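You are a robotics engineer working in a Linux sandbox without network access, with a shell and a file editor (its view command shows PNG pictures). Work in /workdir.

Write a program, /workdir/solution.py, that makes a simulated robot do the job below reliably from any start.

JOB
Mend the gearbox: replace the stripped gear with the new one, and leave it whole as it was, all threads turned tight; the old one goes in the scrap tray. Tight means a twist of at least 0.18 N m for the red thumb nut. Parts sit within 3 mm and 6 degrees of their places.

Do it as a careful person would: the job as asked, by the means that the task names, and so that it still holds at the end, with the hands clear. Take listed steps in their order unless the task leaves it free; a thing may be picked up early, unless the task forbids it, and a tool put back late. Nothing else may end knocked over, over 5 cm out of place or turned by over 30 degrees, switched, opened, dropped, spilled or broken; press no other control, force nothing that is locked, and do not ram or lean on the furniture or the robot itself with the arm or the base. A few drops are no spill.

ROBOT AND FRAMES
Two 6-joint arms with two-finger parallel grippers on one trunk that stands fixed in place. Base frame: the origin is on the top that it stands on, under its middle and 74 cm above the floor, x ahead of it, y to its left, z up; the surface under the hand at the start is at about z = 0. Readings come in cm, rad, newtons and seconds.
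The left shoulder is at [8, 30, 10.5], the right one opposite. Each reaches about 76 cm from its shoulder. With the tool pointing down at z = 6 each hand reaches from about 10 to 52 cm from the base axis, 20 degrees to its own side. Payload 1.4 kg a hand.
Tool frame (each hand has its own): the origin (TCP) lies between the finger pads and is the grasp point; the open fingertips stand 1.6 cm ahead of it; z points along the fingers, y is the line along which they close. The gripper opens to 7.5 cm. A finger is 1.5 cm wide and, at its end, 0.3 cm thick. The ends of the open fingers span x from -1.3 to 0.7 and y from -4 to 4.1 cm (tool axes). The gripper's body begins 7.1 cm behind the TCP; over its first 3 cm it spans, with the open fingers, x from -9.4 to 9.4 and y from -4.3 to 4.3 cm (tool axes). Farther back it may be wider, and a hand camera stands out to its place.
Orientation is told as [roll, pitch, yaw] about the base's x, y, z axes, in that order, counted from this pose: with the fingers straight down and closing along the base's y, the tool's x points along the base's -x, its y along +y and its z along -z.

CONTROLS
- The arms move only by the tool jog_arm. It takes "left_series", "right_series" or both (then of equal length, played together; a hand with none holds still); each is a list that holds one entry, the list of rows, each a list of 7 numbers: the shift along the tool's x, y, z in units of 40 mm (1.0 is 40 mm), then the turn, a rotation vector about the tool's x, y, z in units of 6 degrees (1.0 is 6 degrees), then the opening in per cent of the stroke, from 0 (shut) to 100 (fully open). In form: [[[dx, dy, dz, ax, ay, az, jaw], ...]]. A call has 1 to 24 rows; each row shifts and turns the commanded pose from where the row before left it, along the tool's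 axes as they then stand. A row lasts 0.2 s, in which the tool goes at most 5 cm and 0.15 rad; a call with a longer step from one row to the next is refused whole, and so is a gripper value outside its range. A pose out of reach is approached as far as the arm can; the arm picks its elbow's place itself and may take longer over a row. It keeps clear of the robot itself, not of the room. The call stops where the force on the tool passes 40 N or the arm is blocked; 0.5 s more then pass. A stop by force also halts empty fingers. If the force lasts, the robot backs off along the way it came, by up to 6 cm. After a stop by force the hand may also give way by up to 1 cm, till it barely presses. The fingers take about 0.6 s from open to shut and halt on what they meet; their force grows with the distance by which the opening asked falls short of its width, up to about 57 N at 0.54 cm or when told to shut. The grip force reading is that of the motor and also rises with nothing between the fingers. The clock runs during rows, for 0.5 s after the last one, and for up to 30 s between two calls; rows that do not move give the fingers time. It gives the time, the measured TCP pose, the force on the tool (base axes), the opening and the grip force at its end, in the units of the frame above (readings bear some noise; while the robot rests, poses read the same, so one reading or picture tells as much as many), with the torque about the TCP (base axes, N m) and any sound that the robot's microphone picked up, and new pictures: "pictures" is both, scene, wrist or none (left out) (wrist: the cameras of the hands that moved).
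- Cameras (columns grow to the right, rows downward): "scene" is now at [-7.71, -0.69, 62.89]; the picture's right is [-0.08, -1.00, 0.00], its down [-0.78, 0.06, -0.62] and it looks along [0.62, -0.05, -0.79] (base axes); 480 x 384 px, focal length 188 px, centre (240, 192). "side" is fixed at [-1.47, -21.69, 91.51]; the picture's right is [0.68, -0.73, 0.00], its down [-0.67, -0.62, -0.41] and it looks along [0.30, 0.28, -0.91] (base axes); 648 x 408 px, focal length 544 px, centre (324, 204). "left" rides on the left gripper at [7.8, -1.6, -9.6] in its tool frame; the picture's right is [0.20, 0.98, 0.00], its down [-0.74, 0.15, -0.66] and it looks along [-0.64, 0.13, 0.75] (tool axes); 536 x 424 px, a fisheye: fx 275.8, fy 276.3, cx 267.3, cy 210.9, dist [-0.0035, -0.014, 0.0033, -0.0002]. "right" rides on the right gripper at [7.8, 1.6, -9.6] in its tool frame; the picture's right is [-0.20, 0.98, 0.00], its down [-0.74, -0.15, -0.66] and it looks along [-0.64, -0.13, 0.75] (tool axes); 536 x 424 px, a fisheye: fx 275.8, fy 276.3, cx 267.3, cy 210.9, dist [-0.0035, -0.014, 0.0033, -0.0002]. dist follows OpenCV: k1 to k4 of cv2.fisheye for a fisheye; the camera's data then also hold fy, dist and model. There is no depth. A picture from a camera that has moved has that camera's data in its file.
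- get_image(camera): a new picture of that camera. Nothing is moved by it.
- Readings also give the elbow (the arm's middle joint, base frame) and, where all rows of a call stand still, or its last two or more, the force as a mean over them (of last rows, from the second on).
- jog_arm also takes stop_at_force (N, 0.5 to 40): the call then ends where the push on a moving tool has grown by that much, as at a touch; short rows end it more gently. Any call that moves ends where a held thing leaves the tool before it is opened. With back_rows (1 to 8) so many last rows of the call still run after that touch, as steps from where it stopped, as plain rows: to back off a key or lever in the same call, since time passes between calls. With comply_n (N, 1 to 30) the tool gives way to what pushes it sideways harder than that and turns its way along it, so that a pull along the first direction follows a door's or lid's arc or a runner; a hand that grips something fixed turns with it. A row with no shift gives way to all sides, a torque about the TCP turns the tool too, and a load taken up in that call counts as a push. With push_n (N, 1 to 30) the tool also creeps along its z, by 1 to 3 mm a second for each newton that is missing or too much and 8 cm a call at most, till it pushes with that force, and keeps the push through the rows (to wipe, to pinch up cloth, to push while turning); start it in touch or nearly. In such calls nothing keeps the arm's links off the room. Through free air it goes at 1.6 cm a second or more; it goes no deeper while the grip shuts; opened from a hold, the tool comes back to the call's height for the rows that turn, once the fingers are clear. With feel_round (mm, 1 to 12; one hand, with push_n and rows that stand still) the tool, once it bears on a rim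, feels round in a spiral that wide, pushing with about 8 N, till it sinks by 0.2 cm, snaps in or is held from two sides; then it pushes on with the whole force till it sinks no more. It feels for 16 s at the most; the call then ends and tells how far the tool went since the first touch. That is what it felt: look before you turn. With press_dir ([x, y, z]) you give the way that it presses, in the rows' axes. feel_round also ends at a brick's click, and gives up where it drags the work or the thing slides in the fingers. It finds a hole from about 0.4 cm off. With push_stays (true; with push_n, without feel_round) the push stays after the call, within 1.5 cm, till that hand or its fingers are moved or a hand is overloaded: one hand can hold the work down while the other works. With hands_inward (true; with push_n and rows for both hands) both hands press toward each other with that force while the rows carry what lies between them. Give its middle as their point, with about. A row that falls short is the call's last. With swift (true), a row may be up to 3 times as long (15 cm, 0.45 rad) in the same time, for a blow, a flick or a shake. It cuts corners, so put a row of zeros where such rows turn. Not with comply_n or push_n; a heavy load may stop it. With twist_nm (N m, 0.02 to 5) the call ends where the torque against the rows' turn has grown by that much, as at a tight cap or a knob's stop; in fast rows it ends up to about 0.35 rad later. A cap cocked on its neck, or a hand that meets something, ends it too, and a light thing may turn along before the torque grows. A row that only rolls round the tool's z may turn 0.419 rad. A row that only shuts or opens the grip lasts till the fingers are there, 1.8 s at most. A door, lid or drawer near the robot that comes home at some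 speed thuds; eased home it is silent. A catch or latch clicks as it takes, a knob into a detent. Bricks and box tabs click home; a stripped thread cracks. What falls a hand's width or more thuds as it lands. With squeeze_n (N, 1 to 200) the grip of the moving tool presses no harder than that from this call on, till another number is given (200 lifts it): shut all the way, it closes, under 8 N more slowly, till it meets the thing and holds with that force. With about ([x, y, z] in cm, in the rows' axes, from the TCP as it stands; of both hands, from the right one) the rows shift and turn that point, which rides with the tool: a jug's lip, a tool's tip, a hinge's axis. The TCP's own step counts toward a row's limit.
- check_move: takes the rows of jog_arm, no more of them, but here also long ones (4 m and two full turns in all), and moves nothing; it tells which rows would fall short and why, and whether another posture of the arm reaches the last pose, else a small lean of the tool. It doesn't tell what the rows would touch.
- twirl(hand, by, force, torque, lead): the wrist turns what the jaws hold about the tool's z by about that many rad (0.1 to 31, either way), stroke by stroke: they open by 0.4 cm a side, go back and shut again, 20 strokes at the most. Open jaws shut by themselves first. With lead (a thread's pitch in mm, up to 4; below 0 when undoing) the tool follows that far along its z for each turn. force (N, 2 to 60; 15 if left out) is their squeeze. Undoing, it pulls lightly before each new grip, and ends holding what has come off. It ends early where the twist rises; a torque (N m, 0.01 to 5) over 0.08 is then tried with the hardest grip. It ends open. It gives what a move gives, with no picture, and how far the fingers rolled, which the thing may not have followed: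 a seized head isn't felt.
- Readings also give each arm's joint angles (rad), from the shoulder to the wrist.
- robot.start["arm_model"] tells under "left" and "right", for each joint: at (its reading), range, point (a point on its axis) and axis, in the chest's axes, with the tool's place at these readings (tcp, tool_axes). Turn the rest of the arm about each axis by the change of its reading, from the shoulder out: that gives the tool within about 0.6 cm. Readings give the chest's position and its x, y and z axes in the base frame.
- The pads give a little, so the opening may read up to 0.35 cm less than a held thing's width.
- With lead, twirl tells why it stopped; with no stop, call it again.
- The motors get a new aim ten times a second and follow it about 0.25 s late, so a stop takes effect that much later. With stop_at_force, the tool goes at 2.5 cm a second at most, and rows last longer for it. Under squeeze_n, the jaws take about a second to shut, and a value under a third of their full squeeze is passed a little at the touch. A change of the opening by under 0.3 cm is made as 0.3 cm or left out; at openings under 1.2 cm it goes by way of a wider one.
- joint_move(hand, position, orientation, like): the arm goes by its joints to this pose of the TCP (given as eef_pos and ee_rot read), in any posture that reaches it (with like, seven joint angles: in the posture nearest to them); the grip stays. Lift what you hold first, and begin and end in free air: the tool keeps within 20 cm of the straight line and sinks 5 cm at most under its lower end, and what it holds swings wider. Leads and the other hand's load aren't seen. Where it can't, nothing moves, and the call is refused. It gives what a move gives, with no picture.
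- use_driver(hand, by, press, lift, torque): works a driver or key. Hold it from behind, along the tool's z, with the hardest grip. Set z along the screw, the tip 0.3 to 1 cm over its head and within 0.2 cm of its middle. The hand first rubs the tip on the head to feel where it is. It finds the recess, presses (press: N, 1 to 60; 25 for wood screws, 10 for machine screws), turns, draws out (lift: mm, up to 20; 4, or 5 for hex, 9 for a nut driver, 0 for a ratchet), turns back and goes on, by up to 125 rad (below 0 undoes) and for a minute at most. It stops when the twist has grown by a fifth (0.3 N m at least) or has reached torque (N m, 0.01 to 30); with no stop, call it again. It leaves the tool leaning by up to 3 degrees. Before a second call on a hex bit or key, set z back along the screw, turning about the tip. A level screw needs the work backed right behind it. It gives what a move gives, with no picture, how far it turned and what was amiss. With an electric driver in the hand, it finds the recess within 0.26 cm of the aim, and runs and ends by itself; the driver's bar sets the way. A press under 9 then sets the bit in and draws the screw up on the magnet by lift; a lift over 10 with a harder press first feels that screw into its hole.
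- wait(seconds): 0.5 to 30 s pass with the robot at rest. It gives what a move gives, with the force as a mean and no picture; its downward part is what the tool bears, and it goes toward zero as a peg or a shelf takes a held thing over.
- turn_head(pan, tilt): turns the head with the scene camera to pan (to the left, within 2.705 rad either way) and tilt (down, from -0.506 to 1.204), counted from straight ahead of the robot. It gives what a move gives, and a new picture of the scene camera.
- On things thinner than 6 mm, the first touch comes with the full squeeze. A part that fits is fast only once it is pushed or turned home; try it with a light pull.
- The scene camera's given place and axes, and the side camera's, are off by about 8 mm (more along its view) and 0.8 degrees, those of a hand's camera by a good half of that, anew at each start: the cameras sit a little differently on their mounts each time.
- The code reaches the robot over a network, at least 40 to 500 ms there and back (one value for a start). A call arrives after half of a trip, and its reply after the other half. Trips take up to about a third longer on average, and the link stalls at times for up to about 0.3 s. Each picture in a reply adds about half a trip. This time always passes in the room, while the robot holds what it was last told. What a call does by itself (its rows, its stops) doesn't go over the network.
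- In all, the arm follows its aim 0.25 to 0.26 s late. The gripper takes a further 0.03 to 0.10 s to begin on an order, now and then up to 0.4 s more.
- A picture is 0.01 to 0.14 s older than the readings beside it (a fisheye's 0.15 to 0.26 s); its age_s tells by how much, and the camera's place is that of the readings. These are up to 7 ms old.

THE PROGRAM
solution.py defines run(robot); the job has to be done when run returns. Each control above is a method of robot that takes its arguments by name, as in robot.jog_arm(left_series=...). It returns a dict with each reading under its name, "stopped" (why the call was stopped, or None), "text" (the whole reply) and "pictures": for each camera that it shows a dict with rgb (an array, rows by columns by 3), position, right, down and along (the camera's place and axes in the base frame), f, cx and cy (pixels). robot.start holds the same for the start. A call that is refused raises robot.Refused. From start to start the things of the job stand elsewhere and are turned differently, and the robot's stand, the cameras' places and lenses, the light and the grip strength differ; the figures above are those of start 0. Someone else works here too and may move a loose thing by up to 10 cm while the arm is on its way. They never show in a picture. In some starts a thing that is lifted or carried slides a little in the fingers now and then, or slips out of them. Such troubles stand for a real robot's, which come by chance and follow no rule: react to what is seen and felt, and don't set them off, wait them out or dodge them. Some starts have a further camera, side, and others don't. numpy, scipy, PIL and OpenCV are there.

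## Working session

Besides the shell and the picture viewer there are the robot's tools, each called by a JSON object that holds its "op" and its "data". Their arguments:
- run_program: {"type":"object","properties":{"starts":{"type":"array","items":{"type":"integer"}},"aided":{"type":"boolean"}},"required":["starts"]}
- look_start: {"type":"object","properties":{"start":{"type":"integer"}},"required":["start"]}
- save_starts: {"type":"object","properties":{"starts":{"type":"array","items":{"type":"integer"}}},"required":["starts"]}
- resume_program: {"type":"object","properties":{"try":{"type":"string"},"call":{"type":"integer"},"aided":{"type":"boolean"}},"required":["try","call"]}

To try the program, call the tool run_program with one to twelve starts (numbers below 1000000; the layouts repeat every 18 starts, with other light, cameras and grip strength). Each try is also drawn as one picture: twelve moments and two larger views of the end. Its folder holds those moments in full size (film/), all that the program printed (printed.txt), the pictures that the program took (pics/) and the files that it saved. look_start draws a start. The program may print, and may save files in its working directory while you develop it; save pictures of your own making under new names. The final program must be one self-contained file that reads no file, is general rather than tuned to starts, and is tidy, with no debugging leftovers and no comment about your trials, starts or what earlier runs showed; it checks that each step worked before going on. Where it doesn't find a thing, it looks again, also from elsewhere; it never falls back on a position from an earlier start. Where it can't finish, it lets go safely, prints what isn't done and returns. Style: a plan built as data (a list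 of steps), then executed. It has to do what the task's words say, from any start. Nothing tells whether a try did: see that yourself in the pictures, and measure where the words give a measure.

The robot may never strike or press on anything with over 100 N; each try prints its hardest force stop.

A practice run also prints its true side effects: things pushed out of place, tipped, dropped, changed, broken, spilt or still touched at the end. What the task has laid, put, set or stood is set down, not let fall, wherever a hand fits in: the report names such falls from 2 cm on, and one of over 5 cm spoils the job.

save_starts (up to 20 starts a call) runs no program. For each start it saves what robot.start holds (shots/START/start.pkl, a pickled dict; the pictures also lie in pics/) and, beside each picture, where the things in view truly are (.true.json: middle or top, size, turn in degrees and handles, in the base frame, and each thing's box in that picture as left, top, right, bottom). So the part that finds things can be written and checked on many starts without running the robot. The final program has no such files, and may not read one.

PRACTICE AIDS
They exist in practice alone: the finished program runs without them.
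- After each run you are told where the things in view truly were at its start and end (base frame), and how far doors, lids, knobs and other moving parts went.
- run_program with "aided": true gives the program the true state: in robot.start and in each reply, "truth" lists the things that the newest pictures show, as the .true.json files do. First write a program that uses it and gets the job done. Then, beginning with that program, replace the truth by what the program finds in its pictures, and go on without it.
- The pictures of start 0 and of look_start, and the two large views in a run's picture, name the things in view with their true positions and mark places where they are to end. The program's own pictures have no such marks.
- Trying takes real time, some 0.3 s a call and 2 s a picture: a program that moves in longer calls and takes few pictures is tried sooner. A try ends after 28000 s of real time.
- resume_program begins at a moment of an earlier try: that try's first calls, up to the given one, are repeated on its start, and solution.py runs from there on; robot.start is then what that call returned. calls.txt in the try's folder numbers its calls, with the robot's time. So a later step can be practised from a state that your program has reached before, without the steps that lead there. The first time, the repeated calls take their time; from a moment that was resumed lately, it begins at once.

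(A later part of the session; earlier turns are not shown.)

```bash
cd /workdir && cat src/d_hand.py
```

```text
# ---------------------------------------------------------------- the hands

STROKE = 7.5
ROLL_LIMIT = 2.0
TRAVEL_HEIGHT = 11.0
CAMERA_MOUNT = {"right": (7.8141, 1.6117, -9.7106, -0.5146, -0.6324, 1.6902),
                "left": (7.8137, -1.6174, -9.6511, -0.5996, -0.4884, 1.3037)}
# Corners of a finger's outline as its hand's camera sees it: x, y beyond the pad, z.
FINGER = np.array([[0.595, 2.39, -5.175], [0.6, 0.735, -1.185], [0.575, 0.26, 1.57],
                   [0.45, 0.015, 1.64], [-0.8, -0.035, 1.24], [-5.7, 0.245, -4.27]])
# How far friction keeps each joint behind its aim.
LAG = np.array([4, 11, 9, 7, 3, 7]) * 1e-3


def finger_outline(width, sign):
    return FINGER * [1, sign, 1] + [0, sign * width / 2, 0]


def finger_edges(width):
    edges = []
    for s in (1, -1):
        corners = finger_outline(width, s)
        sides = [((0, s, 0), 24, (0.05, 0.95)), ((0, s, 0), 12, (0.1, 0.9)), ((0, 0, 1), 2, (0.4, 0.6)),
                 ((0, -s, 0.5), 3, (0.15, 0.6)), ((0, -s, 0), 30, (0.06, 0.8))]
        for start, end, (side, count, span) in zip(corners, corners[1:], sides):
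            edges.append(straight_edge(start, end, side, RED, count, span))
    return np.vstack(edges)


def shares(steps):
    """How much of a move is done after each of about so many steps; a long move starts and ends gently."""
    count = int(np.ceil(steps + 1e-6))
    gently = [0.4, count - 0.4] if count > 3 else []
    return np.sort([*range(1, count + 1), *gently]) / count


class Link:
    """Passes calls to the robot and keeps the newest readings."""

    def __init__(self, robot):
        self.robot = robot
        self.readings = robot.start

    def call(self, name, **arguments):
        try:
            reply = getattr(self.robot, name)(**arguments)
        except self.robot.Refused as refusal:
            raise Trouble(f"{name} was refused: {refusal}") from refusal
        if "left_eef_pos" in reply:
            self.readings = reply
        return reply


class Hand:
    """One arm with its gripper and camera.

    The joints are soft, so the hand keeps apart what it has told them (aim), what they
    read (joints) and what these readings are off by (offset).
    """

    def __init__(self, link, side):
        self.link, self.side = link, side
        self.chain = Chain(link.robot.start, side)
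        self.offset = np.zeros(6)
        self.mount = from_vector(CAMERA_MOUNT[side])
        self.jaw = 100.0
        self.load = None
        self.start_afresh()

    def start_afresh(self):
        """Take the aim to be where the joints are; the next moves show how far that is off."""
        self.aim = self.goal = self.joints()
        self.doubt = 0.8

    def reading(self, name):
        return self.link.readings[f"{self.side}_{name}"]

    def joints(self):
        turn = Rotation.from_euler("xyz", self.reading("ee_rot")).as_rotvec()
        joints = self.chain.backward(pose(self.chain.shift + self.reading("eef_pos"), turn) @ FINGERS_DOWN)
        return np.array(self.reading("joint angles"))[Chain.JOINTS] if joints is None else joints

    def pose_at(self, joints):
        return self.chain.forward(joints + self.offset)

    def tool(self):
        return self.pose_at(self.joints())

    def exact(self, goal):
        """Joint readings at which the tool has the goal pose, or None."""
        joints = self.chain.backward(goal)
        return None if joints is None else joints - self.offset

    def solve(self, goal):
        """Like exact, but leans the tool outward where the wrist cannot bend far enough."""
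        outward = unit(goal[:2, 3] - self.chain.foot)
        lean = 0.0
        while lean < 0.7:
            leaned = goal.copy()
            leaned[:3, :3] = pose(turn=lean * np.array([outward[1], -outward[0], 0]))[:3, :3] @ goal[:3, :3]
            joints = self.exact(leaned)
            margin = self.chain.margin(joints)
            if margin > 0.035:
                return joints
            if joints is not None and abs(joints[5]) > ROLL_LIMIT:
                break
            lean += np.clip((0.035 - margin) / 3, 0.004, 0.08)
        raise Trouble(f"the {self.side} hand cannot reach {goal[:3, 3].round(1)}")

    def strain(self, goal):
        """How awkward it is for the arm to work at a pose and to rise from it."""
        try:
            joints = [self.solve(raised(goal, height)) for height in (0, 3)]
        except Trouble:
            return np.inf
        leans = [length(self.pose_at(some)[:3, 2] - goal[:3, 2]) for some in joints]
        roll = self.chain.mirror * joints[0][5]
        return 100 * leans[0] + 30 * leans[1] + 0.2 * (roll - 0.6) ** 2 + 10 * max(0, abs(roll) - 1.6)

    def path(self, first, goal, step, turn=0.13):
        """Joint angles on the way to a pose, round the arm's foot, by at most step and turn in a row."""
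        last = self.solve(goal)
        start = self.pose_at(first)
        ends = self.chain.polar(start), self.chain.polar(goal)
        count = max(length(goal[:3, 3] - start[:3, 3]) / step, np.abs(last - first)[[0, 3, 4, 5]].sum() / turn)
        path = []
        for share in shares(count)[:-1]:
            between = self.pose_at(first + share * (last - first))
            between[:3, 3] = self.chain.position(*(ends[0] + share * (ends[1] - ends[0])))
            path.append(self.solve(between))
        return path + [last]

    def route(self, goal):
        """The way to a pose that passes over the things on the table: up, across and down."""
        start = self.pose_at(self.goal)
        if apart(start, goal) < 1 and abs(wrap(yaw_of(start) - yaw_of(goal))) < 0.3:
            return self.path(self.goal, goal, 1.2)
        height = max(TRAVEL_HEIGHT, min(start[2, 3], goal[2, 3]))
        route = [self.goal]
        if start[2, 3] < height - 0.2:
            route += self.path(route[-1], raised(start, height - start[2, 3]), 1.2)
        route += self.path(route[-1], raised(goal, max(0, height - goal[2, 3])), 2.5)
        if goal[2, 3] < height:
            route += self.path(route[-1], goal, 1.2)
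        return route[1:]

    def rows(self, aims):
        poses = [self.chain.forward(joints) for joints in [self.aim, *aims]]
        steps = [to_vector(inverse(a) @ b) for a, b in zip(poses, poses[1:])]
        return [[*map(float, np.r_[step[:3] / 4, np.degrees(step[3:]) / 6]), self.jaw] for step in steps]

    def passable(self, path):
        """How many steps of a path the arm can take before it would meet the robot itself."""
        reply = self.link.call("check_move", **{f"{self.side}_series": [self.rows(path)]})
        short = re.search(r"\d+", reply.get(f"{self.side} hand would fall short", ""))
        return int(short.group()) - 1 if short else len(path)

    def allows(self, goal):
        """Whether the arm can travel to a pose."""
        try:
            route = self.route(goal)
        except Trouble:
            return False
        route = route[::-int(np.ceil(len(route) / 24))][::-1]
        return self.passable(route) == len(route)

    def sweep(self, goal):
        """The lowest and the highest yaw that the tool can roll to from a pose."""
        step, limits = 0.16, []
        for way in (-1, 1):
            path = []
            for turn in way * step * np.arange(24):
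                joints = self.exact(goal @ pose(turn=(0, 0, -turn)))
                if self.chain.margin(joints) < 0.035 or turn and abs(joints[5]) > ROLL_LIMIT - 0.12:
                    break
                path.append(joints)
            count = self.passable(path) if path else 0
            limits.append(yaw_of(goal) + way * step * (count - 1 - (count < len(path))))
        if limits[1] - limits[0] < 0.6:
            raise Trouble(f"the {self.side} hand has no room to turn")
        return limits

    def play(self, aims, **options):
        """Lead the aim through these joint angles."""
        fine = [self.aim]
        for aim, row in zip(aims, np.array(self.rows(aims))):
            count = int(np.ceil(max(length(row[:3]) / 1.15, length(row[3:6]) / 1.38, 1e-6)))
            fine += list(np.linspace(fine[-1], aim, count + 1)[1:])
        for first in range(1, len(fine), 24):
            batch = fine[first:first + 24]
            reply = self.link.call("jog_arm", **{f"{self.side}_series": [self.rows(batch)]}, **options)
            self.aim = batch[-1]
            stopped = reply["stopped"] or ("out of reach" if "out of reach" in reply["text"] else None)
            if stopped:
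                note("STOP", self.side, stopped[:70])  #D
                self.start_afresh()
                raise Trouble(f"the {self.side} hand was {stopped}")

    def follow(self, path, free=True):
        """Take the joints along a path, each aimed ahead by what its friction holds back.

        Where the path ends in free air, any further lag is an error in the aim.
        """
        lead = np.clip(self.aim - self.goal, -LAG, LAG)
        aims = []
        for joints in path:
            lead = np.clip(lead + 4 * (joints - self.goal), -LAG, LAG)
            aims.append(joints + lead)
            self.goal = joints
        self.play(aims)
        lags(self, path, lead)  #D
        if free:
            lag = self.aim - self.joints()
            friction = np.where(np.abs(lead) < LAG, np.clip(lag, -LAG, LAG), lead)
            self.aim = self.aim - self.doubt * np.clip(lag - friction, -0.02, 0.02)
            self.doubt = 0.35 + 0.4 * (self.doubt - 0.35)

    def move(self, goal, step):
        self.follow(self.path(self.goal, goal, step))

    def press(self, goal, step):
        """Move towards a pose that something may keep the tool from."""
        self.follow(self.path(self.goal, goal, step), free=False)

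    def lift(self, height, step=1.0):
        self.move(raised(self.pose_at(self.goal), height), step)

    def travel(self, goal):
        self.follow(self.route(goal))

    def relax(self):
        """Stop pressing on whatever the tool touches."""
        self.goal = self.joints()
        self.play([self.goal])

    def settle(self, goal, tolerance=0.07, tries=8):
        """Nudge the joints until the tool rests within the tolerance of the goal."""
        self.goal = self.solve(goal)
        for attempt in range(tries + 1):
            joints = self.joints()
            jacobian = self.chain.jacobian(joints + self.offset)[1]
            missing = self.goal - joints
            error = jacobian @ missing
            level = abs(error[2]) < max(0.15, 2 * tolerance) and length(error[3:]) < 0.015
            if level and length(error[:2]) < tolerance or attempt == tries:
                break
            if level and length(error[:2]) < 0.25:
                missing = np.r_[0, 0, 0, np.linalg.solve(jacobian[:2, 3:5], error[:2]), 0]
            way = np.sign(missing) * (np.abs(missing) > 0.0015)
            aim = joints + np.abs(way) * missing + way * LAG
            stuck = (way != 0) & ((aim - self.aim) * way < 0.002)
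            aim = np.where(stuck, self.aim + way * np.clip(np.abs(missing), 0.002, 0.02), aim)
            self.play([aim, aim])
        self.aim = joints + np.clip(self.aim - joints, -1.5 * LAG, 1.5 * LAG)
        note(self.side, "settle", tolerance, attempt, tries, error[:3])  #D

    def grip(self, opening, squeeze=None):
        """Set the jaws to an opening in cm."""
        self.jaw = float(np.clip(opening / STROKE * 100, 0, 100))
        self.play([self.aim], **({} if squeeze is None else {"squeeze_n": squeeze}))
        return self.reading("width")

    def roll(self, angle, turn=0.13):
        """Turn about the vertical through the load, or else the TCP; a positive angle does up a thread."""
        start = self.pose_at(self.goal)
        pivot = pose((start if self.load is None else start @ self.load.held)[:3, 3])
        turns = [upright(0, 0, 0, -share * angle) for share in shares(abs(angle) / turn)]
        self.follow([self.solve(pivot @ some @ inverse(pivot) @ start) for some in turns], free=self.jaw > 0)

    def twist(self, notable):
        """The twist on the tool about the vertical; a notable one is read several times."""
        twists = [self.reading("ft_torque")[2]]
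        while np.mean(twists) > notable and len(twists) < 3:
            self.link.call("wait", seconds=0.5)
            twists.append(self.reading("ft_torque")[2])
        note("twists", twists) if len(twists) > 1 else 0  #D
        return np.mean(twists)

    def look(self):
        """A picture from the hand's camera, placed by the corrected readings, the gripper masked."""
        self.link.call("wait", seconds=0.5)
        picture = Picture(self.link.call("get_image", camera=self.side)["pictures"][self.side])
        picture.pose = self.tool() @ self.mount
        picture.width = self.reading("width")
        self.mask_gripper(picture)
        keep(self, picture)  #D
        return picture

    def mask_gripper(self, picture):
        rows, columns = np.indices(picture.free.shape)
        picture.free[(rows > 330) | (np.hypot(columns - picture.centre[0], rows - picture.centre[1]) > 270)] = 0
        gripper = np.zeros_like(picture.free)
        for sign in (1, -1):
            corners = finger_outline(picture.width, sign)
            corners = np.vstack([corners, corners[-1] + [0, 2 * sign, -2.5], corners[0] + [0, 0, -2]])
            outline = np.vstack([np.linspace(a, b, 8) for a, b in zip(corners, corners[1:])])
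            cv2.fillPoly(gripper, [np.int32(picture.project(apply(inverse(self.mount), outline)).round())], 1)
        picture.free[cv2.dilate(gripper, np.ones((7, 7))) > 0] = 0

    def fit_mount(self, pictures):
        """Find where the camera sits on the gripper from the outlines of the open fingers."""
        nominal, change = from_vector(CAMERA_MOUNT[self.side]), np.zeros(6)
        prior = np.array([0.3, 0.3, 0.5, 0.005, 0.005, 0.005]) ** -2
        edges = [finger_edges(picture.width) for picture in pictures]
        points = np.vstack(edges)[:, :3]
        for picture in pictures:
            picture.free[:] = 1
        for reach in (20, 14, 10, 6, 4, 3, 2, 2, 2):
            seen_as = inverse(nominal @ from_vector(change))
            found = [find_edges(picture, seen_as, some, reach) for picture, some in zip(pictures, edges)]
            pixels, across, weight, _ = map(np.concatenate, zip(*found))

            def misses(vector):
                seen = apply(inverse(nominal @ from_vector(vector)), points)
                return ((pictures[0].project(seen) - pixels) * across).sum(1)

            change, miss = robust_steps(misses, change, weight, max(0.6, reach / 2.5), prior)
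        self.mount = nominal @ from_vector(change)
        return ((np.abs(miss) < 0.7) & (weight > 0)).mean()

    def fit_offset(self, views, case):
        """Find the joints' offsets from views of the gearbox: (joints, its pose in the camera's frame)."""
        def misses(unknown):
            placed = pose((*unknown[6:8], 0)) @ case @ upright(0, 0, 0, unknown[8])
            rows = []
            for joints, seen_as in views:
                by_arm = self.chain.forward(joints + unknown[:6])
                by_sight = placed @ inverse(self.mount @ seen_as)
                rows.append(to_vector(inverse(by_arm) @ by_sight) * [10, 10, 10, 200, 200, 200])
            return np.r_[np.ravel(rows), unknown / [0.03, 0.03, 0.03, 0.03, 0.03, 0.03, 1.5, 1.5, 0.1]]

        result = least_squares(misses, np.zeros(9))
        self.offset = result.x[:6]
        note(self.side, "offset", np.degrees(self.offset).round(1), result.x[6:], np.abs(result.fun[:-9]).max())  #D
        return np.abs(result.fun[:-9]).max()
```

```bash
cd /workdir && cat src/e_find.py src/f_job.py
```

```text
# ----------------------------------------------------- finding things by colour

def chroma(colours):
    """Red and blue against green, as logarithms."""
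    logs = np.log(np.maximum(colours, 0) + 8)
    return logs[..., [0, 2]] - logs[..., 1:2]


def ramp(values, low, high):
    return np.clip((values - low) / (high - low), 0, 1)


def table_chroma(picture, centre, half):
    """The commonest yellowish chroma in a region of the table: that of its wood."""
    chart = Chart(picture, 0, centre, half, 0.7)
    values = chroma(chart.colours[chart.shown])
    mode = np.median(values[values[:, 1] <= np.percentile(values[:, 1], 40)], 0)
    for radius in (0.15, 0.12, 0.08, 0.06, 0.06):
        mode = values[length(values - mode) <= max(radius, length(values - mode).min())].mean(0)
    return mode


# Each of these rates colours from 0 to 1, given their chroma against that of the table.

def redness(tint, colours):
    return ramp(tint[..., 0], 0.35, 0.65)


def greyness(tint, colours):
    return ramp(tint @ [-1, 1], 0.1, 0.4)


def blueness(tint, colours):
    return ramp(-tint[..., 0], 0.25, 0.38)


def whiteness(tint, colours):
    brightness = np.sqrt(np.maximum(colours[..., 0], 0) / 255)
    return greyness(tint, colours) * brightness * (1.2 - blueness(tint, colours))


def yellowness(tint, colours):
    return ramp(-tint[..., 1], 0.05, 0.3) * (1 - redness(tint, colours))


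def grey_or_red(tint, colours):
    return np.maximum(greyness(tint, colours), redness(tint, colours))


class Chart:
    """A picture redrawn from above as if all of it lay at one height."""

    def __init__(self, picture, z, centre, half, cell):
        self.cell = cell
        steps = [np.arange(c - h, c + h, cell) for c, h in zip(centre, np.broadcast_to(half, 2))]
        self.points = np.stack(np.meshgrid(*steps, [z], indexing="ij"), -1)[:, :, 0]
        pixels = picture.pixels(self.points)
        self.colours, self.shown = picture.colours(pixels), picture.shows(pixels)

    def rate(self, rating, table):
        return rating(chroma(self.colours) - table, self.colours)

    def match(self, feature, half, turns):
        """Places and turns at which a round or oblong patch stands out, with scores, best first."""
        border = 0.6 + 0.1 * np.max(half)
        size = int((np.hypot(*np.broadcast_to(half, 2)) + border + 0.5) / self.cell)
        offsets = np.stack(np.mgrid[-size:size + 1, -size:size + 1], -1) * self.cell

        def mean(layer, kernel):
            kernel = np.float32(kernel / kernel.sum())
            return cv2.filter2D(np.float32(layer * self.shown), -1, kernel, borderType=cv2.BORDER_CONSTANT)

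        scores = []
        for yaw in turns:
            local = offsets @ upright(0, 0, 0, yaw)[:2, :2]
            beyond = length(local) - half if np.ndim(half) == 0 else (np.abs(local) - half).max(-1)
            patch, ring = beyond < 0, (beyond > 0.4) & (beyond < 0.4 + border)
            sides = [ring & (way * local[..., axis] > 0) for way in (1, -1) for axis in (0, 1)]
            inside = mean(feature, patch) / np.maximum(mean(1, patch), 0.75)
            outside = [1 - mean(1 - feature, side) / np.maximum(mean(1, side), 0.4) for side in sides]
            scores.append(inside - np.max(outside, 0))
        best, turn = np.max(scores, 0), np.asarray(turns)[np.argmax(scores, 0)]
        peaks = (best == ndimage.maximum_filter(best, 2 * int(1.5 / self.cell) + 1)) & (best > 0.08)
        found = [(best[i, j], self.points[i, j], turn[i, j]) for i, j in np.argwhere(peaks)]
        return sorted(found, key=lambda peak: -peak[0])


@dataclass
class Kind:
    """What the program knows of a kind of thing."""

    half: tuple  # half its footprint
    top: float
    colour: object  # rates the colour of the patch that gives it away
    patch: object  # half the size of that patch; a radius if the thing is round
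    patch_z: float
    model: object = None  # its edges
    rough: object = None  # those that are clear enough to find it by
    possible: float = 0.57  # the share of them that a fit has to meet
    sure: float = 0.74  # the share at which the search ends
    grip_z: float = 0.0  # how high above its lower face the TCP goes
    width: float = 0.0  # how wide it is there
    profile: tuple = ()  # radius and height of the edges that a round part may rest on


CASE = Kind((10.8, 5.6), 7.5, grey_or_red, (9.4, 3.5), CASE_TOP, possible=0.42, sure=0.55)
TRAY = Kind((6.5, 5.5), 3.2, redness, (6.3, 5.3), 2.5)
COVER = Kind(CASE_HALF, HANDLE_TOP, redness, (2.1, 0.7), 1.5, cover_model, handle_model, possible=0.5, sure=0.7,
             grip_z=2.45, width=1.15)
NUT = Kind((1.3, 1.3), NUT_HEIGHT, redness, 1.3, 1.0, nut_model, nut_model, sure=0.86, grip_z=2.1, width=2.5,
           profile=((NECK_RADIUS, 0), (NUT_RADIUS, NUT_NECK), (NUT_RADIUS, NUT_HEIGHT)))
NEW_GEAR = Kind((2.4, 2.4), GEAR_HEIGHT, whiteness, 2.0, 1.0, gear_model, gear_model, grip_z=2.7, width=1.6,
                profile=((GEAR_RADIUS, 0), (GEAR_RADIUS, GEAR_DISC), (HUB_RADIUS, GEAR_HEIGHT)))
OLD_GEAR = replace(NEW_GEAR, possible=0.48, sure=0.65, colour=yellowness)
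LEAN = 0.65  # how far the tool can lean with its fingertips on the table


class Thing:
    """Something on the table. A part of the gearbox has a seat: its pose in the gearbox's frame."""

    def __init__(self, name, kind, seat=None, fitted=False):
        self.name, self.kind, self.seat, self.fitted = name, kind, seat, fitted
        self.round = np.ndim(kind.patch) == 0
        self.pose = None  # where it was last seen
        self.known = False  # whether it may be expected to lie there still
        self.held = None  # its pose in the tool's frame while a hand has it

    @property
    def tumbled(self):
        """Whether it is a nut that was last seen on its side or upside down."""
        return self.kind is NUT and not self.fitted and tilt_of(self.pose) > LEAN

    def lowest(self, place):
        """The height of its lowest point at a pose."""
        if not self.round:
            return place[2, 3] - np.abs(place[2, :2]) @ self.kind.half
        return place[2, 3] + min(z * place[2, 2] - radius * length(place[2, :2]) for radius, z in self.kind.profile)

    def likely(self, place):
        """Whether it may well lie in this attitude: a nut seldom rests but on a face or on its rim."""
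        return self.kind is not NUT or abs(wrap(tilt_of(place), np.pi / 2)) < 0.1

    def rank(self, fit):
        return fit.score * (1 if self.likely(fit.pose) else 0.6)

    def distance(self, points):
        """How far points are from its bounding box."""
        local = apply(inverse(self.pose), points)
        beyond = np.abs(local) - [*self.kind.half, 0]
        beyond[..., 2] = local[..., 2] - self.kind.top
        return length(np.maximum(beyond, 0))

    def covers(self, other):
        """Whether a pose lies within its footprint."""
        return (np.abs(apply(inverse(self.pose), other[:3, 3])[:2]) < self.kind.half).all()

    def hides(self, points, picture):
        """Which points it may hide in a picture."""
        local, half = inverse(self.pose), np.add(self.kind.half, 0.7)
        return behind_box(apply(local, points), apply(local, picture.pose[:3, 3]),
                          [*-half, -1], [*half, 0.8 * self.kind.top])

    def sightings(self, picture, table, floor, centre, half):
        """Poses at which its colour and size show if it stands at the floor's height, with scores."""
        kind = self.kind
        chart = Chart(picture, floor + kind.patch_z, centre, half, np.clip(np.min(kind.patch) / 8, 0.2, 0.4))
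        yaw = -np.pi / 2 if self.pose is None else yaw_of(self.pose)
        turns = [yaw] if self.round else yaw + np.radians(np.arange(-90, 90, 6))
        found = chart.match(chart.rate(kind.colour, table), kind.patch, turns)
        return [(score, upright(*point[:2], floor, turn)) for score, point, turn in found]

    def leaning(self, place, turn, picture):
        """A sighted pose, tipped and slid along the line of sight until its low edge is on the table."""
        patch, eye = np.array([0, 0, self.kind.patch_z]), picture.pose[:3, 3]
        sight, leant = apply(place, patch) - eye, place @ pose(patch) @ turn @ pose(-patch)
        return pose(-sight * self.lowest(leant) / sight[2]) @ leant


WORK_CENTRE, WORK_HALF = (26, 0), (24, 46)
# Points on the outside of the gripper and its camera, in the tool's frame.
GRIPPER = np.array([(x, way * y, z) for way in (1, -1) for x, y, z in (
    (0, 2.3, 1.6), (-2.5, 2.6, -0.5), (0.6, 2.8, -1.2), (-4, 3, -2.4), (-5.7, 3, -4.3), (0.6, 4.5, -5.2),
    (-9.4, 4.3, -7.1), (-4.5, 4.3, -7.1), (4.5, 4.3, -7.1), (9.4, 4.3, -7.1), (11, 2, -9))])


class Room:
    """Where the table is bare and flat, and where other people's things may stand.

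    The landmark is where the first of the things lies on this chart.
    """

    def __init__(self, picture, table, things):
        self.landmark = things[0].pose
        self.chart = chart = Chart(picture, 0, WORK_CENTRE, WORK_HALF, 0.5)
        ours = np.any([thing.hides(chart.points.reshape(-1, 3), picture) for thing in things], 0)
        ours = ours.reshape(chart.shown.shape)
        wood = chart.shown & (chart.rate(lambda tint, _: length(tint), table) < 0.13)
        blue = chart.shown & (chart.rate(blueness, table) > 0.8)
        blue &= chart.colours[..., 1] > 0.4 * np.median(chart.colours[wood][:, 1])
        wood, blue = self.large_patches(wood), self.large_patches(blue)
        self.flat = np.maximum(self.depth(wood), self.depth(blue))
        self.open = self.depth(ndimage.binary_closing(wood | blue | ours, np.ones((5, 5))))

    @staticmethod
    def large_patches(mask):
        mask = ndimage.binary_opening(ndimage.median_filter(mask, 3), np.ones((5, 5)))
        labels, _ = ndimage.label(mask)
        return mask & (np.bincount(labels.ravel())[labels] > 500)

    def depth(self, mask):
        """How far each cell lies inside a region."""
        return ndimage.distance_transform_edt(np.pad(mask, 1))[1:-1, 1:-1] * self.chart.cell

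    def read(self, layer, points):
        cells = np.round((points[..., :2] - self.chart.points[0, 0, :2]) / self.chart.cell).astype(int)
        cells = np.clip(cells, 0, np.subtract(layer.shape, 1))
        return layer[cells[..., 0], cells[..., 1]]

    def crowding(self, poses, shape, layer, things, wanted):
        """By how much a shape of points falls short of the wanted clearance, at each of many poses."""
        poses = np.asarray(poses)
        points = np.einsum("nij,kj->nki", poses[:, :3, :3], shape) + poses[:, None, :3, 3]
        clearance = np.min([self.read(layer, points)] + [thing.distance(points) for thing in things], 0)
        return np.maximum(wanted - clearance, 0).max(1) ** 2


# ------------------------------------------------- what is known, and looking

NARROW, WIDE = (8, 5, 3, 2, 2), (24, 16, 11, 7, 4, 3, 2, 2)
PINNED = (0.05, 0.05, 0.05, 0.005, 0.005, 0.005)
STEADY = (2, 2, 2, 0.02, 0.02, 0.02)
ALL_ROUND = np.arange(24) * np.pi / 12
HEAD_POSES = ((0, 0.95), (0.35, 1.05), (-0.35, 1.05))
FLOORS = (0.2, WELL_FLOOR, COVER_TOP)
LEANS = [pose(turn=way * np.array(turn)) for turn in ((0.38, 0, 0), (0.82, 0, 0), (0, 0.3, 0)) for way in (1, -1)]
TUMBLES = [tipped(np.pi)] + [upright(0, 0, 0, turn) @ tipped(np.pi / 2) for turn in ALL_ROUND[::3]]


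def nut_rests(place):
    """The two poses nearest to this one, either way round, in which a nut stays on level ground."""
    tilt = tilt_of(place) - wrap(tilt_of(place), np.pi / 2)
    frame = upright(*apply(place, [0, 0, NUT_MIDDLE]), np.arctan2(place[1, 2], place[0, 2]))
    return [frame @ tipped(tilt + turn) @ pose((0, 0, -NUT_MIDDLE)) for turn in (0, np.pi)]


def squared(held):
    """A part's pose in the tool's frame as the flat pads allow it: it can only slide and pivot between them."""
    turn = upright(0, 0, 0, 0 if held[1, 1] > 0 else np.pi)
    pitch = np.arctan2(held[0, 2], held[2, 2])
    return pose((held[0, 3], 0, held[2, 3]), (0, pitch, 0)) @ turn


class Job:
    """The robot, the things, and how to find and approach them."""

    def __init__(self, robot):
        self.link = Link(robot)
        self.hands = {side: Hand(self.link, side) for side in ("right", "left")}
        self.case = Thing("gearbox", CASE)
        self.tray = Thing("scrap tray", TRAY)
        self.cover = Thing("cover", COVER, upright(0, 0, CASE_TOP), True)
        self.nuts = [Thing(f"{side} nut", NUT, upright(x, 0, COVER_TOP), True)
                     for side, x in (("right", STUD_X), ("left", -STUD_X))]
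        self.old = Thing("stripped gear", OLD_GEAR, upright(SHAFT_X, 0, WELL_FLOOR), True)
        self.new = Thing("new gear", NEW_GEAR, upright(SHAFT_X, 0, WELL_FLOOR))
        self.parts = [self.cover, *self.nuts, self.old, self.new]
        self.room = None
        self.working = list(self.hands.values())
        self.chosen, self.shunned = pose(), []  # tool poses: the last one picked, and those that ended in trouble

    def named(self, name):
        return {**self.hands, **{part.name: part for part in self.parts}}[name]

    def where(self, thing):
        return self.case.pose @ thing.seat if thing.fitted else thing.pose

    def holder(self, part):
        return next((hand for hand in self.hands.values() if hand.load is part), None)

    def lying(self, *but):
        """The things that lie on the table."""
        return [thing for thing in (self.case, self.tray, *self.parts)
                if thing.pose is not None and not thing.fitted and thing.held is None and thing not in but]

    # -- moving

    def nearest_hand(self, *places):
        return min(self.hands.values(), key=lambda hand: max(hand.chain.polar(place)[0] for place in places))

    def rest(self, hand):
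        hand.travel(pointing_down(*hand.chain.position(20, 0, 13), 0))
        self.working.remove(hand)

    def make_way(self, hand=None):
        """Put every hand but this one out of the way."""
        for other in [other for other in self.working if other is not hand]:
            self.rest(other)
        self.working = [hand] if hand else []

    def choose(self, hand, poses, costs=0.0):
        """The index of the tool pose that suits the arm best and leaves the gripper most room."""
        self.make_way(hand)
        others = [thing for thing in self.lying() if not thing.covers(poses[0])]
        costs = costs + self.room.crowding(poses, GRIPPER, self.room.open, others, 2.0)
        for index, some in enumerate(poses):
            costs[index] += hand.strain(some) + 40 * max(0, -apply(some, GRIPPER)[:, 2].min())
            costs[index] += sum(4 for bad in self.shunned if alike(some, bad, 1.5) and some[:3, 1] @ bad[:3, 1] > 0.85)
        for index in np.argsort(costs):
            if costs[index] < 40 and hand.allows(poses[index]):
                note("choose", hand.side, poses[index][:3, 3], np.degrees(yaw_of(poses[index])), costs[index], hand.solve(poses[index])[5])  #D
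                self.chosen = poses[index]
                return index
        raise Trouble(f"the {hand.side} hand cannot get to {poses[0][:3, 3].round(1)}")

    def hover(self, hand, place):
        """Bring a hand's camera to where it has a good view of a place."""
        distance, bearing, _ = hand.chain.polar(place)
        position = hand.chain.position(np.clip(distance, 17, 41), bearing, TRAVEL_HEIGHT + 1)
        poses = [pointing_down(*position, yaw) for yaw in ALL_ROUND[::2]]
        hand.travel(poses[self.choose(hand, poses)])

    def approach(self, hand, thing, options, costs=0.0):
        """Bring the tool over a thing, wherever it now is. Options are tool poses in the thing's frame."""
        for _ in range(4):
            before = thing.pose
            option = options[self.choose(hand, [before @ option for option in options], costs)]
            goal = before @ option
            hand.travel(raised(goal, max(TRAVEL_HEIGHT - goal[2, 3], 2)))
            if not self.spot(thing, hand.look()):
                self.seek(thing)
            elif alike(goal, thing.pose @ option, 2):
                return option
        raise Trouble(f"the {thing.name} does not stay where it is seen")

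    # -- looking

    def supports(self, part, place, picture):
        """Whether a part seen at a pose would rest on the table or on another thing, within the arms' range."""
        slack = 0.5 + 0.03 * length(place[:3, 3] - picture.pose[:3, 3])
        near = any(other.distance(place[:3, 3]) < 3 for other in self.lying(part, self.tray))
        highest = 8 if near or not part.round else 0.5 + slack
        in_range = self.nearest_hand(place).chain.polar(place)[0] < 52
        return place[2, 3] > -slack and part.lowest(place) < highest and in_range

    def fit(self, thing, picture, guess, reaches, tilt):
        """The fit of a thing near a guess, or None if it is not there."""
        kind, spread = thing.kind, [2, 2, 1, tilt, tilt, 0.15]
        if thing is self.case:
            ends = [np.sign(nut.seat[0, 3]) for nut in self.nuts if nut.fitted]
            fit = Fit(picture, levelled(guess), case_model(ends, self.cover.fitted), spread, reaches)
            plausible = fit.count >= 80 and abs(fit.pose[2, 3]) < 2.5
        else:
            rough = Fit(picture, guess, kind.rough, spread, WIDE).pose if reaches is WIDE else guess
            fit = Fit(picture, rough, kind.model, spread, NARROW)
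            if kind is NUT and not thing.fitted and fit.share > 0.4:
                rests = [Fit(picture, rest, kind.model, STEADY, NARROW) for rest in nut_rests(fit.pose)]
                fit = max(fit, *rests, key=thing.rank)
            core = Fit(picture, fit.pose, kind.rough, PINNED, NARROW[-1:])
            twins = [self.where(part) for part in self.parts
                     if part is not thing and part.kind.model is kind.model and part.held is None]
            plausible = (core.count >= 30 and core.share >= 0.3 and self.supports(thing, fit.pose, picture)
                         and all(twin is None or apart(twin, fit.pose) > 1 for twin in twins))
        note("fit", thing.name, fit.count, fit.share, v6(fit.pose), err(thing, fit.pose), "" if thing is self.case else f"c{core.count}/{core.share:.2f}") if thing is not self.case or fit.share < 0.7 else 0  #D
        least = 0.72 if thing.round and tilt_of(fit.pose) > LEAN else kind.possible
        return fit if plausible and fit.share >= least else None

    def sightings(self, thing, picture, centre, half):
        """The few likeliest poses of a thing by its colour."""
        table = table_chroma(picture, centre, half)
        found = []
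        for floor in FLOORS if thing.seat is not None else [0]:
            found += [(score, place) for score, place in thing.sightings(picture, table, floor, centre, half)
                      if floor < 1 or self.case.covers(place)]
        return sorted(found, key=lambda sighting: -sighting[0])[:5]

    def guesses(self, thing, picture, below, tilt):
        """Ever wider sets of guesses at a thing's pose: where it was, where its colour shows, leaning there."""
        yield [(thing.pose, reaches, tilt) for reaches in (NARROW, WIDE)]
        if thing.seat is not None and self.case.covers(thing.pose):
            yield [(self.case.pose @ thing.seat, NARROW, tilt)]
        places = [place for _, place in self.sightings(thing, picture, below, 22)]
        yield [(place, WIDE, lean) for place in places for lean in (0.03, 0.3)]
        if thing.seat is not None:
            turns = LEANS + TUMBLES if thing.kind is NUT and (thing.tumbled or not thing.known) else LEANS
            yield [(thing.leaning(place, turn, picture), WIDE, 0.3) for place in places[:3] for turn in turns]

    def spot(self, thing, picture, tilt=0.03):
        """Take a thing's pose from a hand's picture. Returns whether it shows there."""
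        below = picture.pose[:2, 3] + 8 * picture.pose[:2, 2]
        if thing is self.tray:
            found = [place for score, place in self.sightings(thing, picture, below, 24) if score > 0.5]
            note("tray", len(found), err(thing, found[0]) if found else "")  #D
            thing.pose = found[0] if found else thing.pose
            return bool(found)
        fits = []
        for guesses in self.guesses(thing, picture, below, tilt):
            fits += filter(None, [self.fit(thing, picture, *guess) for guess in guesses])
            if any(fit.share >= thing.kind.sure and thing.likely(fit.pose) for fit in fits):
                break
        if not fits:
            return False
        found = max(fits, key=thing.rank).pose
        if thing is not self.case and length(found[:2, 2]) < 0.12:
            spread = [0.2, 0.2, 0.2, 0.02, 0.02, 0.02]
            found = levelled(Fit(picture, levelled(found), thing.kind.model, spread, NARROW).pose)
        elif thing.kind is NUT and tilt_of(found) > LEAN:
            found = upright(*found[:3, 3], np.arctan2(found[1, 2], found[0, 2])) @ tipped(tilt_of(found))
        thing.pose, thing.known = found, True
        return True

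    def scene_pictures(self):
        yield Picture(self.link.call("get_image", camera="scene")["pictures"]["scene"])
        for pan, tilt in HEAD_POSES:
            yield Picture(self.link.call("turn_head", pan=pan, tilt=tilt)["pictures"]["scene"])

    def leads(self, thing):
        """Places to look for a thing: where it was, where the head's camera may see it, then all over."""
        if thing.pose is not None:
            yield thing.pose
        self.make_way()
        for _, place in self.sightings(thing, next(self.scene_pictures()), WORK_CENTRE, WORK_HALF)[:3]:
            yield place
        for x, y in ((22, -12), (32, -25), (34, -6), (22, 12), (32, 25), (34, 6)):
            yield upright(x, y, 0, -np.pi / 2)

    def seek(self, thing):
        """Look for a thing from one place after another."""
        for lead in self.leads(thing):
            note("seek", thing.name, lead[:3, 3])  #D
            hand = self.nearest_hand(lead)
            try:
                self.hover(hand, lead)
            except Trouble:
                self.recover()
                continue
            thing.pose = lead if thing.pose is None else thing.pose
            if self.spot(thing, hand.look(), 0.15):
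                return
        raise Trouble(f"the {thing.name} is not to be found")

    def watch(self, hand, picture):
        """See where the hand's load sits in its fingers."""
        part, tool = hand.load, hand.tool()
        if abs(hand.reading("width") - part.kind.width) > 0.5:
            raise Trouble(f"the {part.name} is no longer in the grip")
        loose = [0.5, 0.1, 0.5, 0.02, 0.2, 0.02]
        guesses = [(part.held, PINNED, NARROW[1:]), (squared(part.held), loose, NARROW)]
        guesses += [(tipped(pitch) @ squared(part.held), loose, WIDE)
                    for pitch in ([0] if part.round else [0, 0.3, -0.3, 0.6, -0.6])]
        fits = [Fit(picture, tool @ held, part.kind.model, spread, reaches) for held, spread, reaches in guesses]
        best = max(fits, key=lambda fit: fit.count * (1.15 if fit is fits[0] else 1))
        note("watch", part.name, [f"{fit.count}/{fit.share:.2f}" for fit in fits], v6(inverse(tool @ part.held) @ best.pose), err(part, best.pose))  #D
        if best.count > 20 and best.share > 0.6:
            part.held = inverse(tool) @ best.pose

    def recover(self):
        """After a trouble: note what has left the fingers, and let go of what is fixed."""
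        for hand in self.hands.values():
            part, width = hand.load, hand.reading("width")
            if part and abs(width - part.kind.width) > 0.5:
                place = hand.tool() @ part.held
                part.pose = upright(*place[:2, 3], 0, yaw_of(place))
                part.held, part.known, hand.load = None, False, None
            if hand.load is None and hand.jaw == 0:
                hand.relax()
                hand.grip(max(width + 1.3, 3))
```

```bash
cd /workdir && sed -n 1,330p src/g_steps.py
```

```text
# --------------------------------------------------------- getting ready

def survey(job):
    """Find the gearbox, the tray, the new gear and the free room with the head's camera."""
    for picture in job.scene_pictures():
        table = table_chroma(picture, WORK_CENTRE, (20, 25))
        seen = []
        for thing, least in ((job.case, 0.45), (job.tray, 0.4), (job.new, 0.2)):
            thing.pose = None
            for score, place in thing.sightings(picture, table, 0.2, WORK_CENTRE, WORK_HALF):
                if score > least and not any(other.hides(place[None, :3, 3], picture)[0] for other in seen):
                    thing.pose, thing.known = place, True
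                    seen.append(thing)
                    note("survey", thing.name, score, err(thing, place))  #D
                    break
        if job.case in seen:
            job.room = Room(picture, table, seen)
        if len(seen) == 3:
            return
    if job.case not in seen:
        raise Trouble("the gearbox is not in sight")


def draw_back(job):
    job.make_way()


def calibrate(job, hand):
    """From several views of the gearbox, find how the hand's camera and joints are off, and tie it to the chart."""
    job.hover(hand, job.case.pose)
    if not job.spot(job.case, hand.look(), 0.15):
        job.seek(job.case)
        job.hover(hand, job.case.pose)
    distance, bearing, _ = hand.chain.polar(job.case.pose)
    pictures, views = [], []
    for roll, nearer, height in ((1.0, 0, 11), (0.4, 2, 13), (-0.2, 5, 12), (-0.9, 1, 11.5), (1.5, 3, 12), (0, 9, 13)):
        position = hand.chain.position(np.clip(distance - nearer, 17, 39 + 3 * abs(roll)), bearing, height)
        goal = pointing_down(*position, bearing - roll * hand.chain.mirror)
        if len(views) < 4 and hand.allows(goal):
            hand.travel(goal)
            picture = hand.look()
            if job.spot(job.case, picture, 0.15):
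                pictures.append(picture)
                views.append((hand.joints(), inverse(picture.pose) @ job.case.pose))
    if len(views) < 3:
        raise Trouble("too few good views of the gearbox")
    if hand.fit_mount(pictures) < 0.5:
        raise Trouble("the fingers do not show clearly")
    if hand.fit_offset(views, upright(*job.case.pose[:2, 3], 0, yaw_of(job.case.pose))) > 5:
        raise Trouble("the views of the gearbox do not agree")
    seen = hand.pose_at(views[-1][0]) @ hand.mount @ views[-1][1]
    if apart(seen, job.room.landmark) < 4.5:
        hand.chain.relocate([*(job.room.landmark - seen)[:2, 3], 0])
    job.case.pose = hand.pose_at(views[-1][0]) @ hand.mount @ views[-1][1]


# -------------------------------------------------- picking and setting down

def opening(part):
    return part.kind.width + 1.5


def crosswise(poses):
    """A cost for tool poses in the gearbox's frame that look along it and see little of its ends."""
    return np.array([0.6 * some[0, 0] ** 2 for some in poses])


def grasps(part):
    return [pointing_down(0, 0, part.kind.grip_z, turn) for turn in (ALL_ROUND if part.round else (0, np.pi))]


def leaning_cost(job, part, tools):
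    """A cost for leaning the tool where its body may come down on something."""
    return 10 * length(tools[:, :2, 2]) * job.room.crowding(tools, GRIPPER, job.room.open, job.lying(part), 2.0)


def rim_grasps(job, nut):
    """Tool poses that take a tumbled nut by its rim, with costs: it is best to lean towards its top."""
    middle = apply(nut.pose, [0, 0, NUT_MIDDLE])
    middle[2] = max(middle[2], nut.lowest(nut.pose) + 0.85)
    bearings = ALL_ROUND[::2] if nut.pose[2, 2] < -0.85 else [yaw_of(nut.pose)]
    ways = np.array([(bearing, lean, turn) for bearing in bearings for lean in (LEAN, 0) for turn in (0, np.pi)])
    tools = np.array([upright(*middle, bearing) @ tipped(lean) @ pointing_down(0, 0, 1, turn)
                      for bearing, lean, turn in ways])
    return inverse(nut.pose) @ tools, 13 * (ways[:, 1] == 0) + leaning_cost(job, nut, tools)


def follow_up(job, hand, thing):
    """Look once more from close by. Returns the picture."""
    before, picture = thing.pose, hand.look()
    if not job.spot(thing, picture) or not alike(before, thing.pose, 1):
        raise Trouble(f"the {thing.name} is not where it was")
    return picture


def close_on(hand, part):
    width = hand.grip(0, 200)
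    if abs(width - part.kind.width) > 0.35:
        raise Trouble(f"the fingers closed to {width:.1f} cm on the {part.name}")


def take_up(hand, part, place):
    """Note that the hand holds a part that was at this place."""
    held = inverse(hand.tool()) @ place
    if part.round:
        held = held @ upright(0, 0, 0, -np.arctan2(held[1, 0], held[1, 1]))
    part.pose, part.held, part.fitted, hand.load = place, squared(held), False, part


def pick(job, part, hand):
    anchor, options, costs = part, grasps(part), 0.0
    if part.fitted:
        anchor, options = job.case, part.seat @ options
        costs = crosswise(options)
    elif part.tumbled:
        options, costs = rim_grasps(job, part)
    elif not part.round:
        costs = np.minimum([hand.strain(job.case.pose @ part.seat @ grasp) for grasp in options], 10)
    job.make_way(hand)
    hand.grip(opening(part))
    option, back = job.approach(hand, anchor, options, costs), pose((0, 0, -1.8))
    hand.move(anchor.pose @ option @ back, 1.2)
    follow_up(job, hand, anchor)
    goal = anchor.pose @ option
    hand.settle(goal @ back, 0.25, 3)
    hand.move(goal, 0.5)
    if hand.tool()[2, 3] > goal[2, 3] + 0.7:
        hand.move(goal @ back, 0.5)
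        raise Trouble(f"the fingers do not get down beside the {part.name}")
    hand.settle(goal, 0.07, 4)
    close_on(hand, part)
    take_up(hand, part, job.where(part))
    hand.move(raised(goal, 3.2), 0.4)
    job.watch(hand, hand.look())
    lifted = hand.tool() @ part.held
    if tilt_of(lifted) > 0.12 and not part.tumbled:
        hand.travel(upright(*lifted[:2, 3], TRAVEL_HEIGHT - 1.5, yaw_of(lifted)) @ inverse(part.held))


def way_out(job, nut):
    """The direction away from the gearbox or the tray if a nut lies against one of them, or else None."""
    for thing in job.lying(*job.parts):
        middle = apply(inverse(thing.pose) @ nut.pose, [0, 0, NUT_MIDDLE])
        gaps = np.abs(middle[:2]) - thing.kind.half
        if -0.5 < gaps.max() < 2.8 and middle[2] < 2.5:
            return np.sign(middle[gaps.argmax()]) * thing.pose[:3, gaps.argmax()]
    return None


def fetch_out(job, nut, away):
    """Close the fingers along what a nut lies against, however it lies, and lay it in the open."""
    def spot_on_table():
        middle = apply(nut.pose, [0, 0, NUT_MIDDLE]) + 0.25 * away
        return upright(*middle[:2], 0, np.arctan2(away[1], away[0]))

    # The fingers' slanting backs must either face the open or lean away with the tool.
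    options = np.array([raised(tipped(lean) @ pointing_down(0, 0, 1, turn), 0.9) for lean, turn in ((0, 0), (0.5, np.pi))])
    hand = min(job.hands.values(), key=lambda some: min(map(some.strain, spot_on_table() @ options)))
    job.hover(hand, nut.pose)
    hand.grip(NUT.width + 2)
    if not job.spot(nut, hand.look()):
        raise Trouble(f"the {nut.name} is not where it was")
    option = options[job.choose(hand, spot_on_table() @ options)]
    goal = spot_on_table() @ option
    hand.travel(raised(goal, 3))
    hand.settle(raised(goal, 3), 0.15, 4)
    hand.press(goal, 0.5)
    if hand.grip(0, 200) < 0.7:
        raise Trouble(f"the fingers have missed the {nut.name}")
    hand.lift(3, 0.5)
    places = np.array([place @ upright(0, 0, 0, turn) for place in free_places(job, nut, [hand], 3) for turn in ALL_ROUND[::2]])
    nut.pose = places[job.choose(hand, places @ option)]
    hand.travel(raised(nut.pose @ option, 2))
    hand.press(nut.pose @ option, 0.4)
    hand.relax()
    hand.grip(NUT.width + 2)
    hand.lift(2.5, 0.7)


def picker(job, part, hand):
    """This hand, unless the other one gets at a part much better."""
    if part.fitted:
        return hand
    place = upright(*part.pose[:3, 3]) if part.tumbled else part.pose
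    return min(job.hands.values(), key=lambda some: min(some.strain(place @ grasp) for grasp in grasps(part))
               + 8 * (some is not hand))


def hold(job, part, hand):
    """See to it that the hand holds the part the right way up.

    The other hand passes on what this one cannot reach, and a tumbled nut is turned back a bit at a time.
    """
    for _ in range(12):
        holder = job.holder(part)
        if holder is hand and not part.tumbled:
            return
        if holder:
            park(job, holder, [holder] if part.tumbled else {hand, holder})
        elif part.fitted and part.kind is NUT:
            unscrew(job, part, hand)
        else:
            if not part.fitted and not part.known:
                job.seek(part)
            away = way_out(job, part) if part.kind is NUT else None
            try:
                if away is None:
                    pick(job, part, picker(job, part, hand))
                else:
                    fetch_out(job, part, away)
            finally:
                part.known = False
    raise Trouble(f"the {part.name} does not get the right way up")


def let_go(hand):
    part = hand.load
    hand.relax()
    hand.grip(opening(part))
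    part.known = not part.tumbled
    part.pose = levelled(hand.tool() @ part.held)
    part.held = hand.load = None
    hand.lift(2.5, 0.7)


def set_down(job, hand, place):
    """Lower the load to a place on a level surface and let go."""
    part = hand.load
    hand.travel(raised(place, 2) @ inverse(part.held))
    job.watch(hand, hand.look())
    hand.press(raised(place, -0.4) @ inverse(part.held), 0.4)
    height = (hand.tool() @ part.held)[2, 3] - place[2, 3]
    note("set down", part.name, height, hand.reading("force"))  #D
    if height > 0.9:
        raise Trouble(f"something is in the way of the {part.name}")
    let_go(hand)


def free_places(job, part, hands, count):
    """So many places, some way apart, where a part can lie clear of everything else, best first."""
    points = job.room.chart.points[::2, ::2][job.room.flat[::2, ::2] > min(part.kind.half)]
    for hand in hands:
        distance = length(points[:, :2] - hand.chain.foot)
        points = points[(distance > 17) & (distance < 42) & (points[:, 0] > 11)]
    turns = [0] if part.round else ALL_ROUND[:12]
    places = np.array([upright(*point, turn) for point in points for turn in turns]).reshape(-1, 4, 4)
    half = part.kind.half
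    outline = [(x, y, 0) for x in np.linspace(-half[0], half[0], 15) for y in (-half[1], 0, half[1])]
    others = job.lying(part)
    cramped = job.room.crowding(places, outline, job.room.flat, others, 2.0)
    costs = 3 * cramped + 0.3 * job.room.crowding(places, outline, job.room.open, others, 12 if part.tumbled else 5)
    costs += 0.1 * job.room.crowding(places, outline, job.room.flat, others, 4.0)
    costs += 0.03 * length(places[:, :2, 3] - (job.case.pose @ part.seat)[:2, 3])
    costs += sum(0.05 * np.maximum(0, length(places[:, :2, 3] - hand.chain.foot) - 34) for hand in hands)
    if part.round and job.cover.fitted:
        costs += 0.3 * np.maximum(0, 18 - np.abs(places[:, 1, 3] - job.case.pose[1, 3]))
    note("places", part.name, len(places), np.sort(costs)[:1])  #D
    found = []
    for index in np.argsort(costs):
        if len(found) < count and cramped[index] < 2 and all(apart(places[index], other) > 3 for other in found):
            found.append(places[index])
    if not found:
        raise Trouble(f"there is no room for the {part.name}")
    return found


def righted(part):
    """The attitude in which to leave a held part: as near upright as the tool can lean and the part will stay."""
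    if not part.tumbled:
        return pose()
    least = np.arccos(np.clip(-part.held[2, 2], -1, 1)) - LEAN
    tilt = max(least, least - wrap(least, np.pi / 2))
    turn = min((tipped(tilt), tipped(-tilt)), key=lambda some: (some @ inverse(part.held))[2, 2])
    return raised(turn, -part.lowest(turn))


def turning_cost(job, hand, tool):
    """A cost for turning a nut at a tool pose, where the tool has to lean fully both ways."""
    leaned = np.array([upright(*tool[:3, 3], yaw_of(tool)) @ tipped(lean) @ FINGERS_DOWN for lean in (LEAN, -LEAN)])
    cost = max(leaning_cost(job, hand.load, leaned) + [hand.strain(some) for some in leaned])
    return cost if cost < 8 and all(map(hand.allows, leaned)) else np.inf


def park(job, hand, hands):
    """Set the hand's load down on a free place that all of these hands reach."""
    part = hand.load
    turns = ALL_ROUND[::2] if part.round else (0, np.pi)
    for place in free_places(job, part, hands, 40 if part.tumbled else 12):
        options = np.array([place @ upright(0, 0, 0, turn) @ righted(part) for turn in turns])
        tools = options @ inverse(part.held)
        costs = np.array([turning_cost(job, hand, tool) if part.tumbled else 0.0 for tool in tools])
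        try:
            set_down(job, hand, options[job.choose(hand, tools, costs)])
        except Trouble:
            job.recover()
            if hand.load is None:
                raise
        else:
            return
    raise Trouble(f"the {hand.side} hand cannot get to a free place for the {part.name}")


# ------------------------------------------------------------------ threads

PITCH = 0.1
TIGHT = 0.32  # N m, with a margin for what the reading is off by
SPRING = 0.55  # N m that each further rad takes once a nut bears on the cover


def over_stud(job, hand, nut):
    """Bring the tool over a nut's stud. Returns the yaws between which it can roll there."""
    options = [nut.seat @ grasp for grasp in grasps(nut)]
    option = job.approach(hand, job.case, options, crosswise(options))
    return hand.sweep(upright_tool(job.case.pose @ option))


def upright_tool(goal):
    return pointing_down(*goal[:3, 3], yaw_of(goal))


def at_stud(job, nut, height, yaw):
    """The tool's pose for a nut whose lower face is at this height on its stud."""
    return pointing_down(*apply(job.case.pose, [*nut.seat[:2, 3], height + NUT.grip_z]), yaw)


def nut_height(job, nut, picture):
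    """How high a nut sits on its stud, or None if it is not there."""
    guess = job.case.pose @ raised(nut.seat, 0.2)
```

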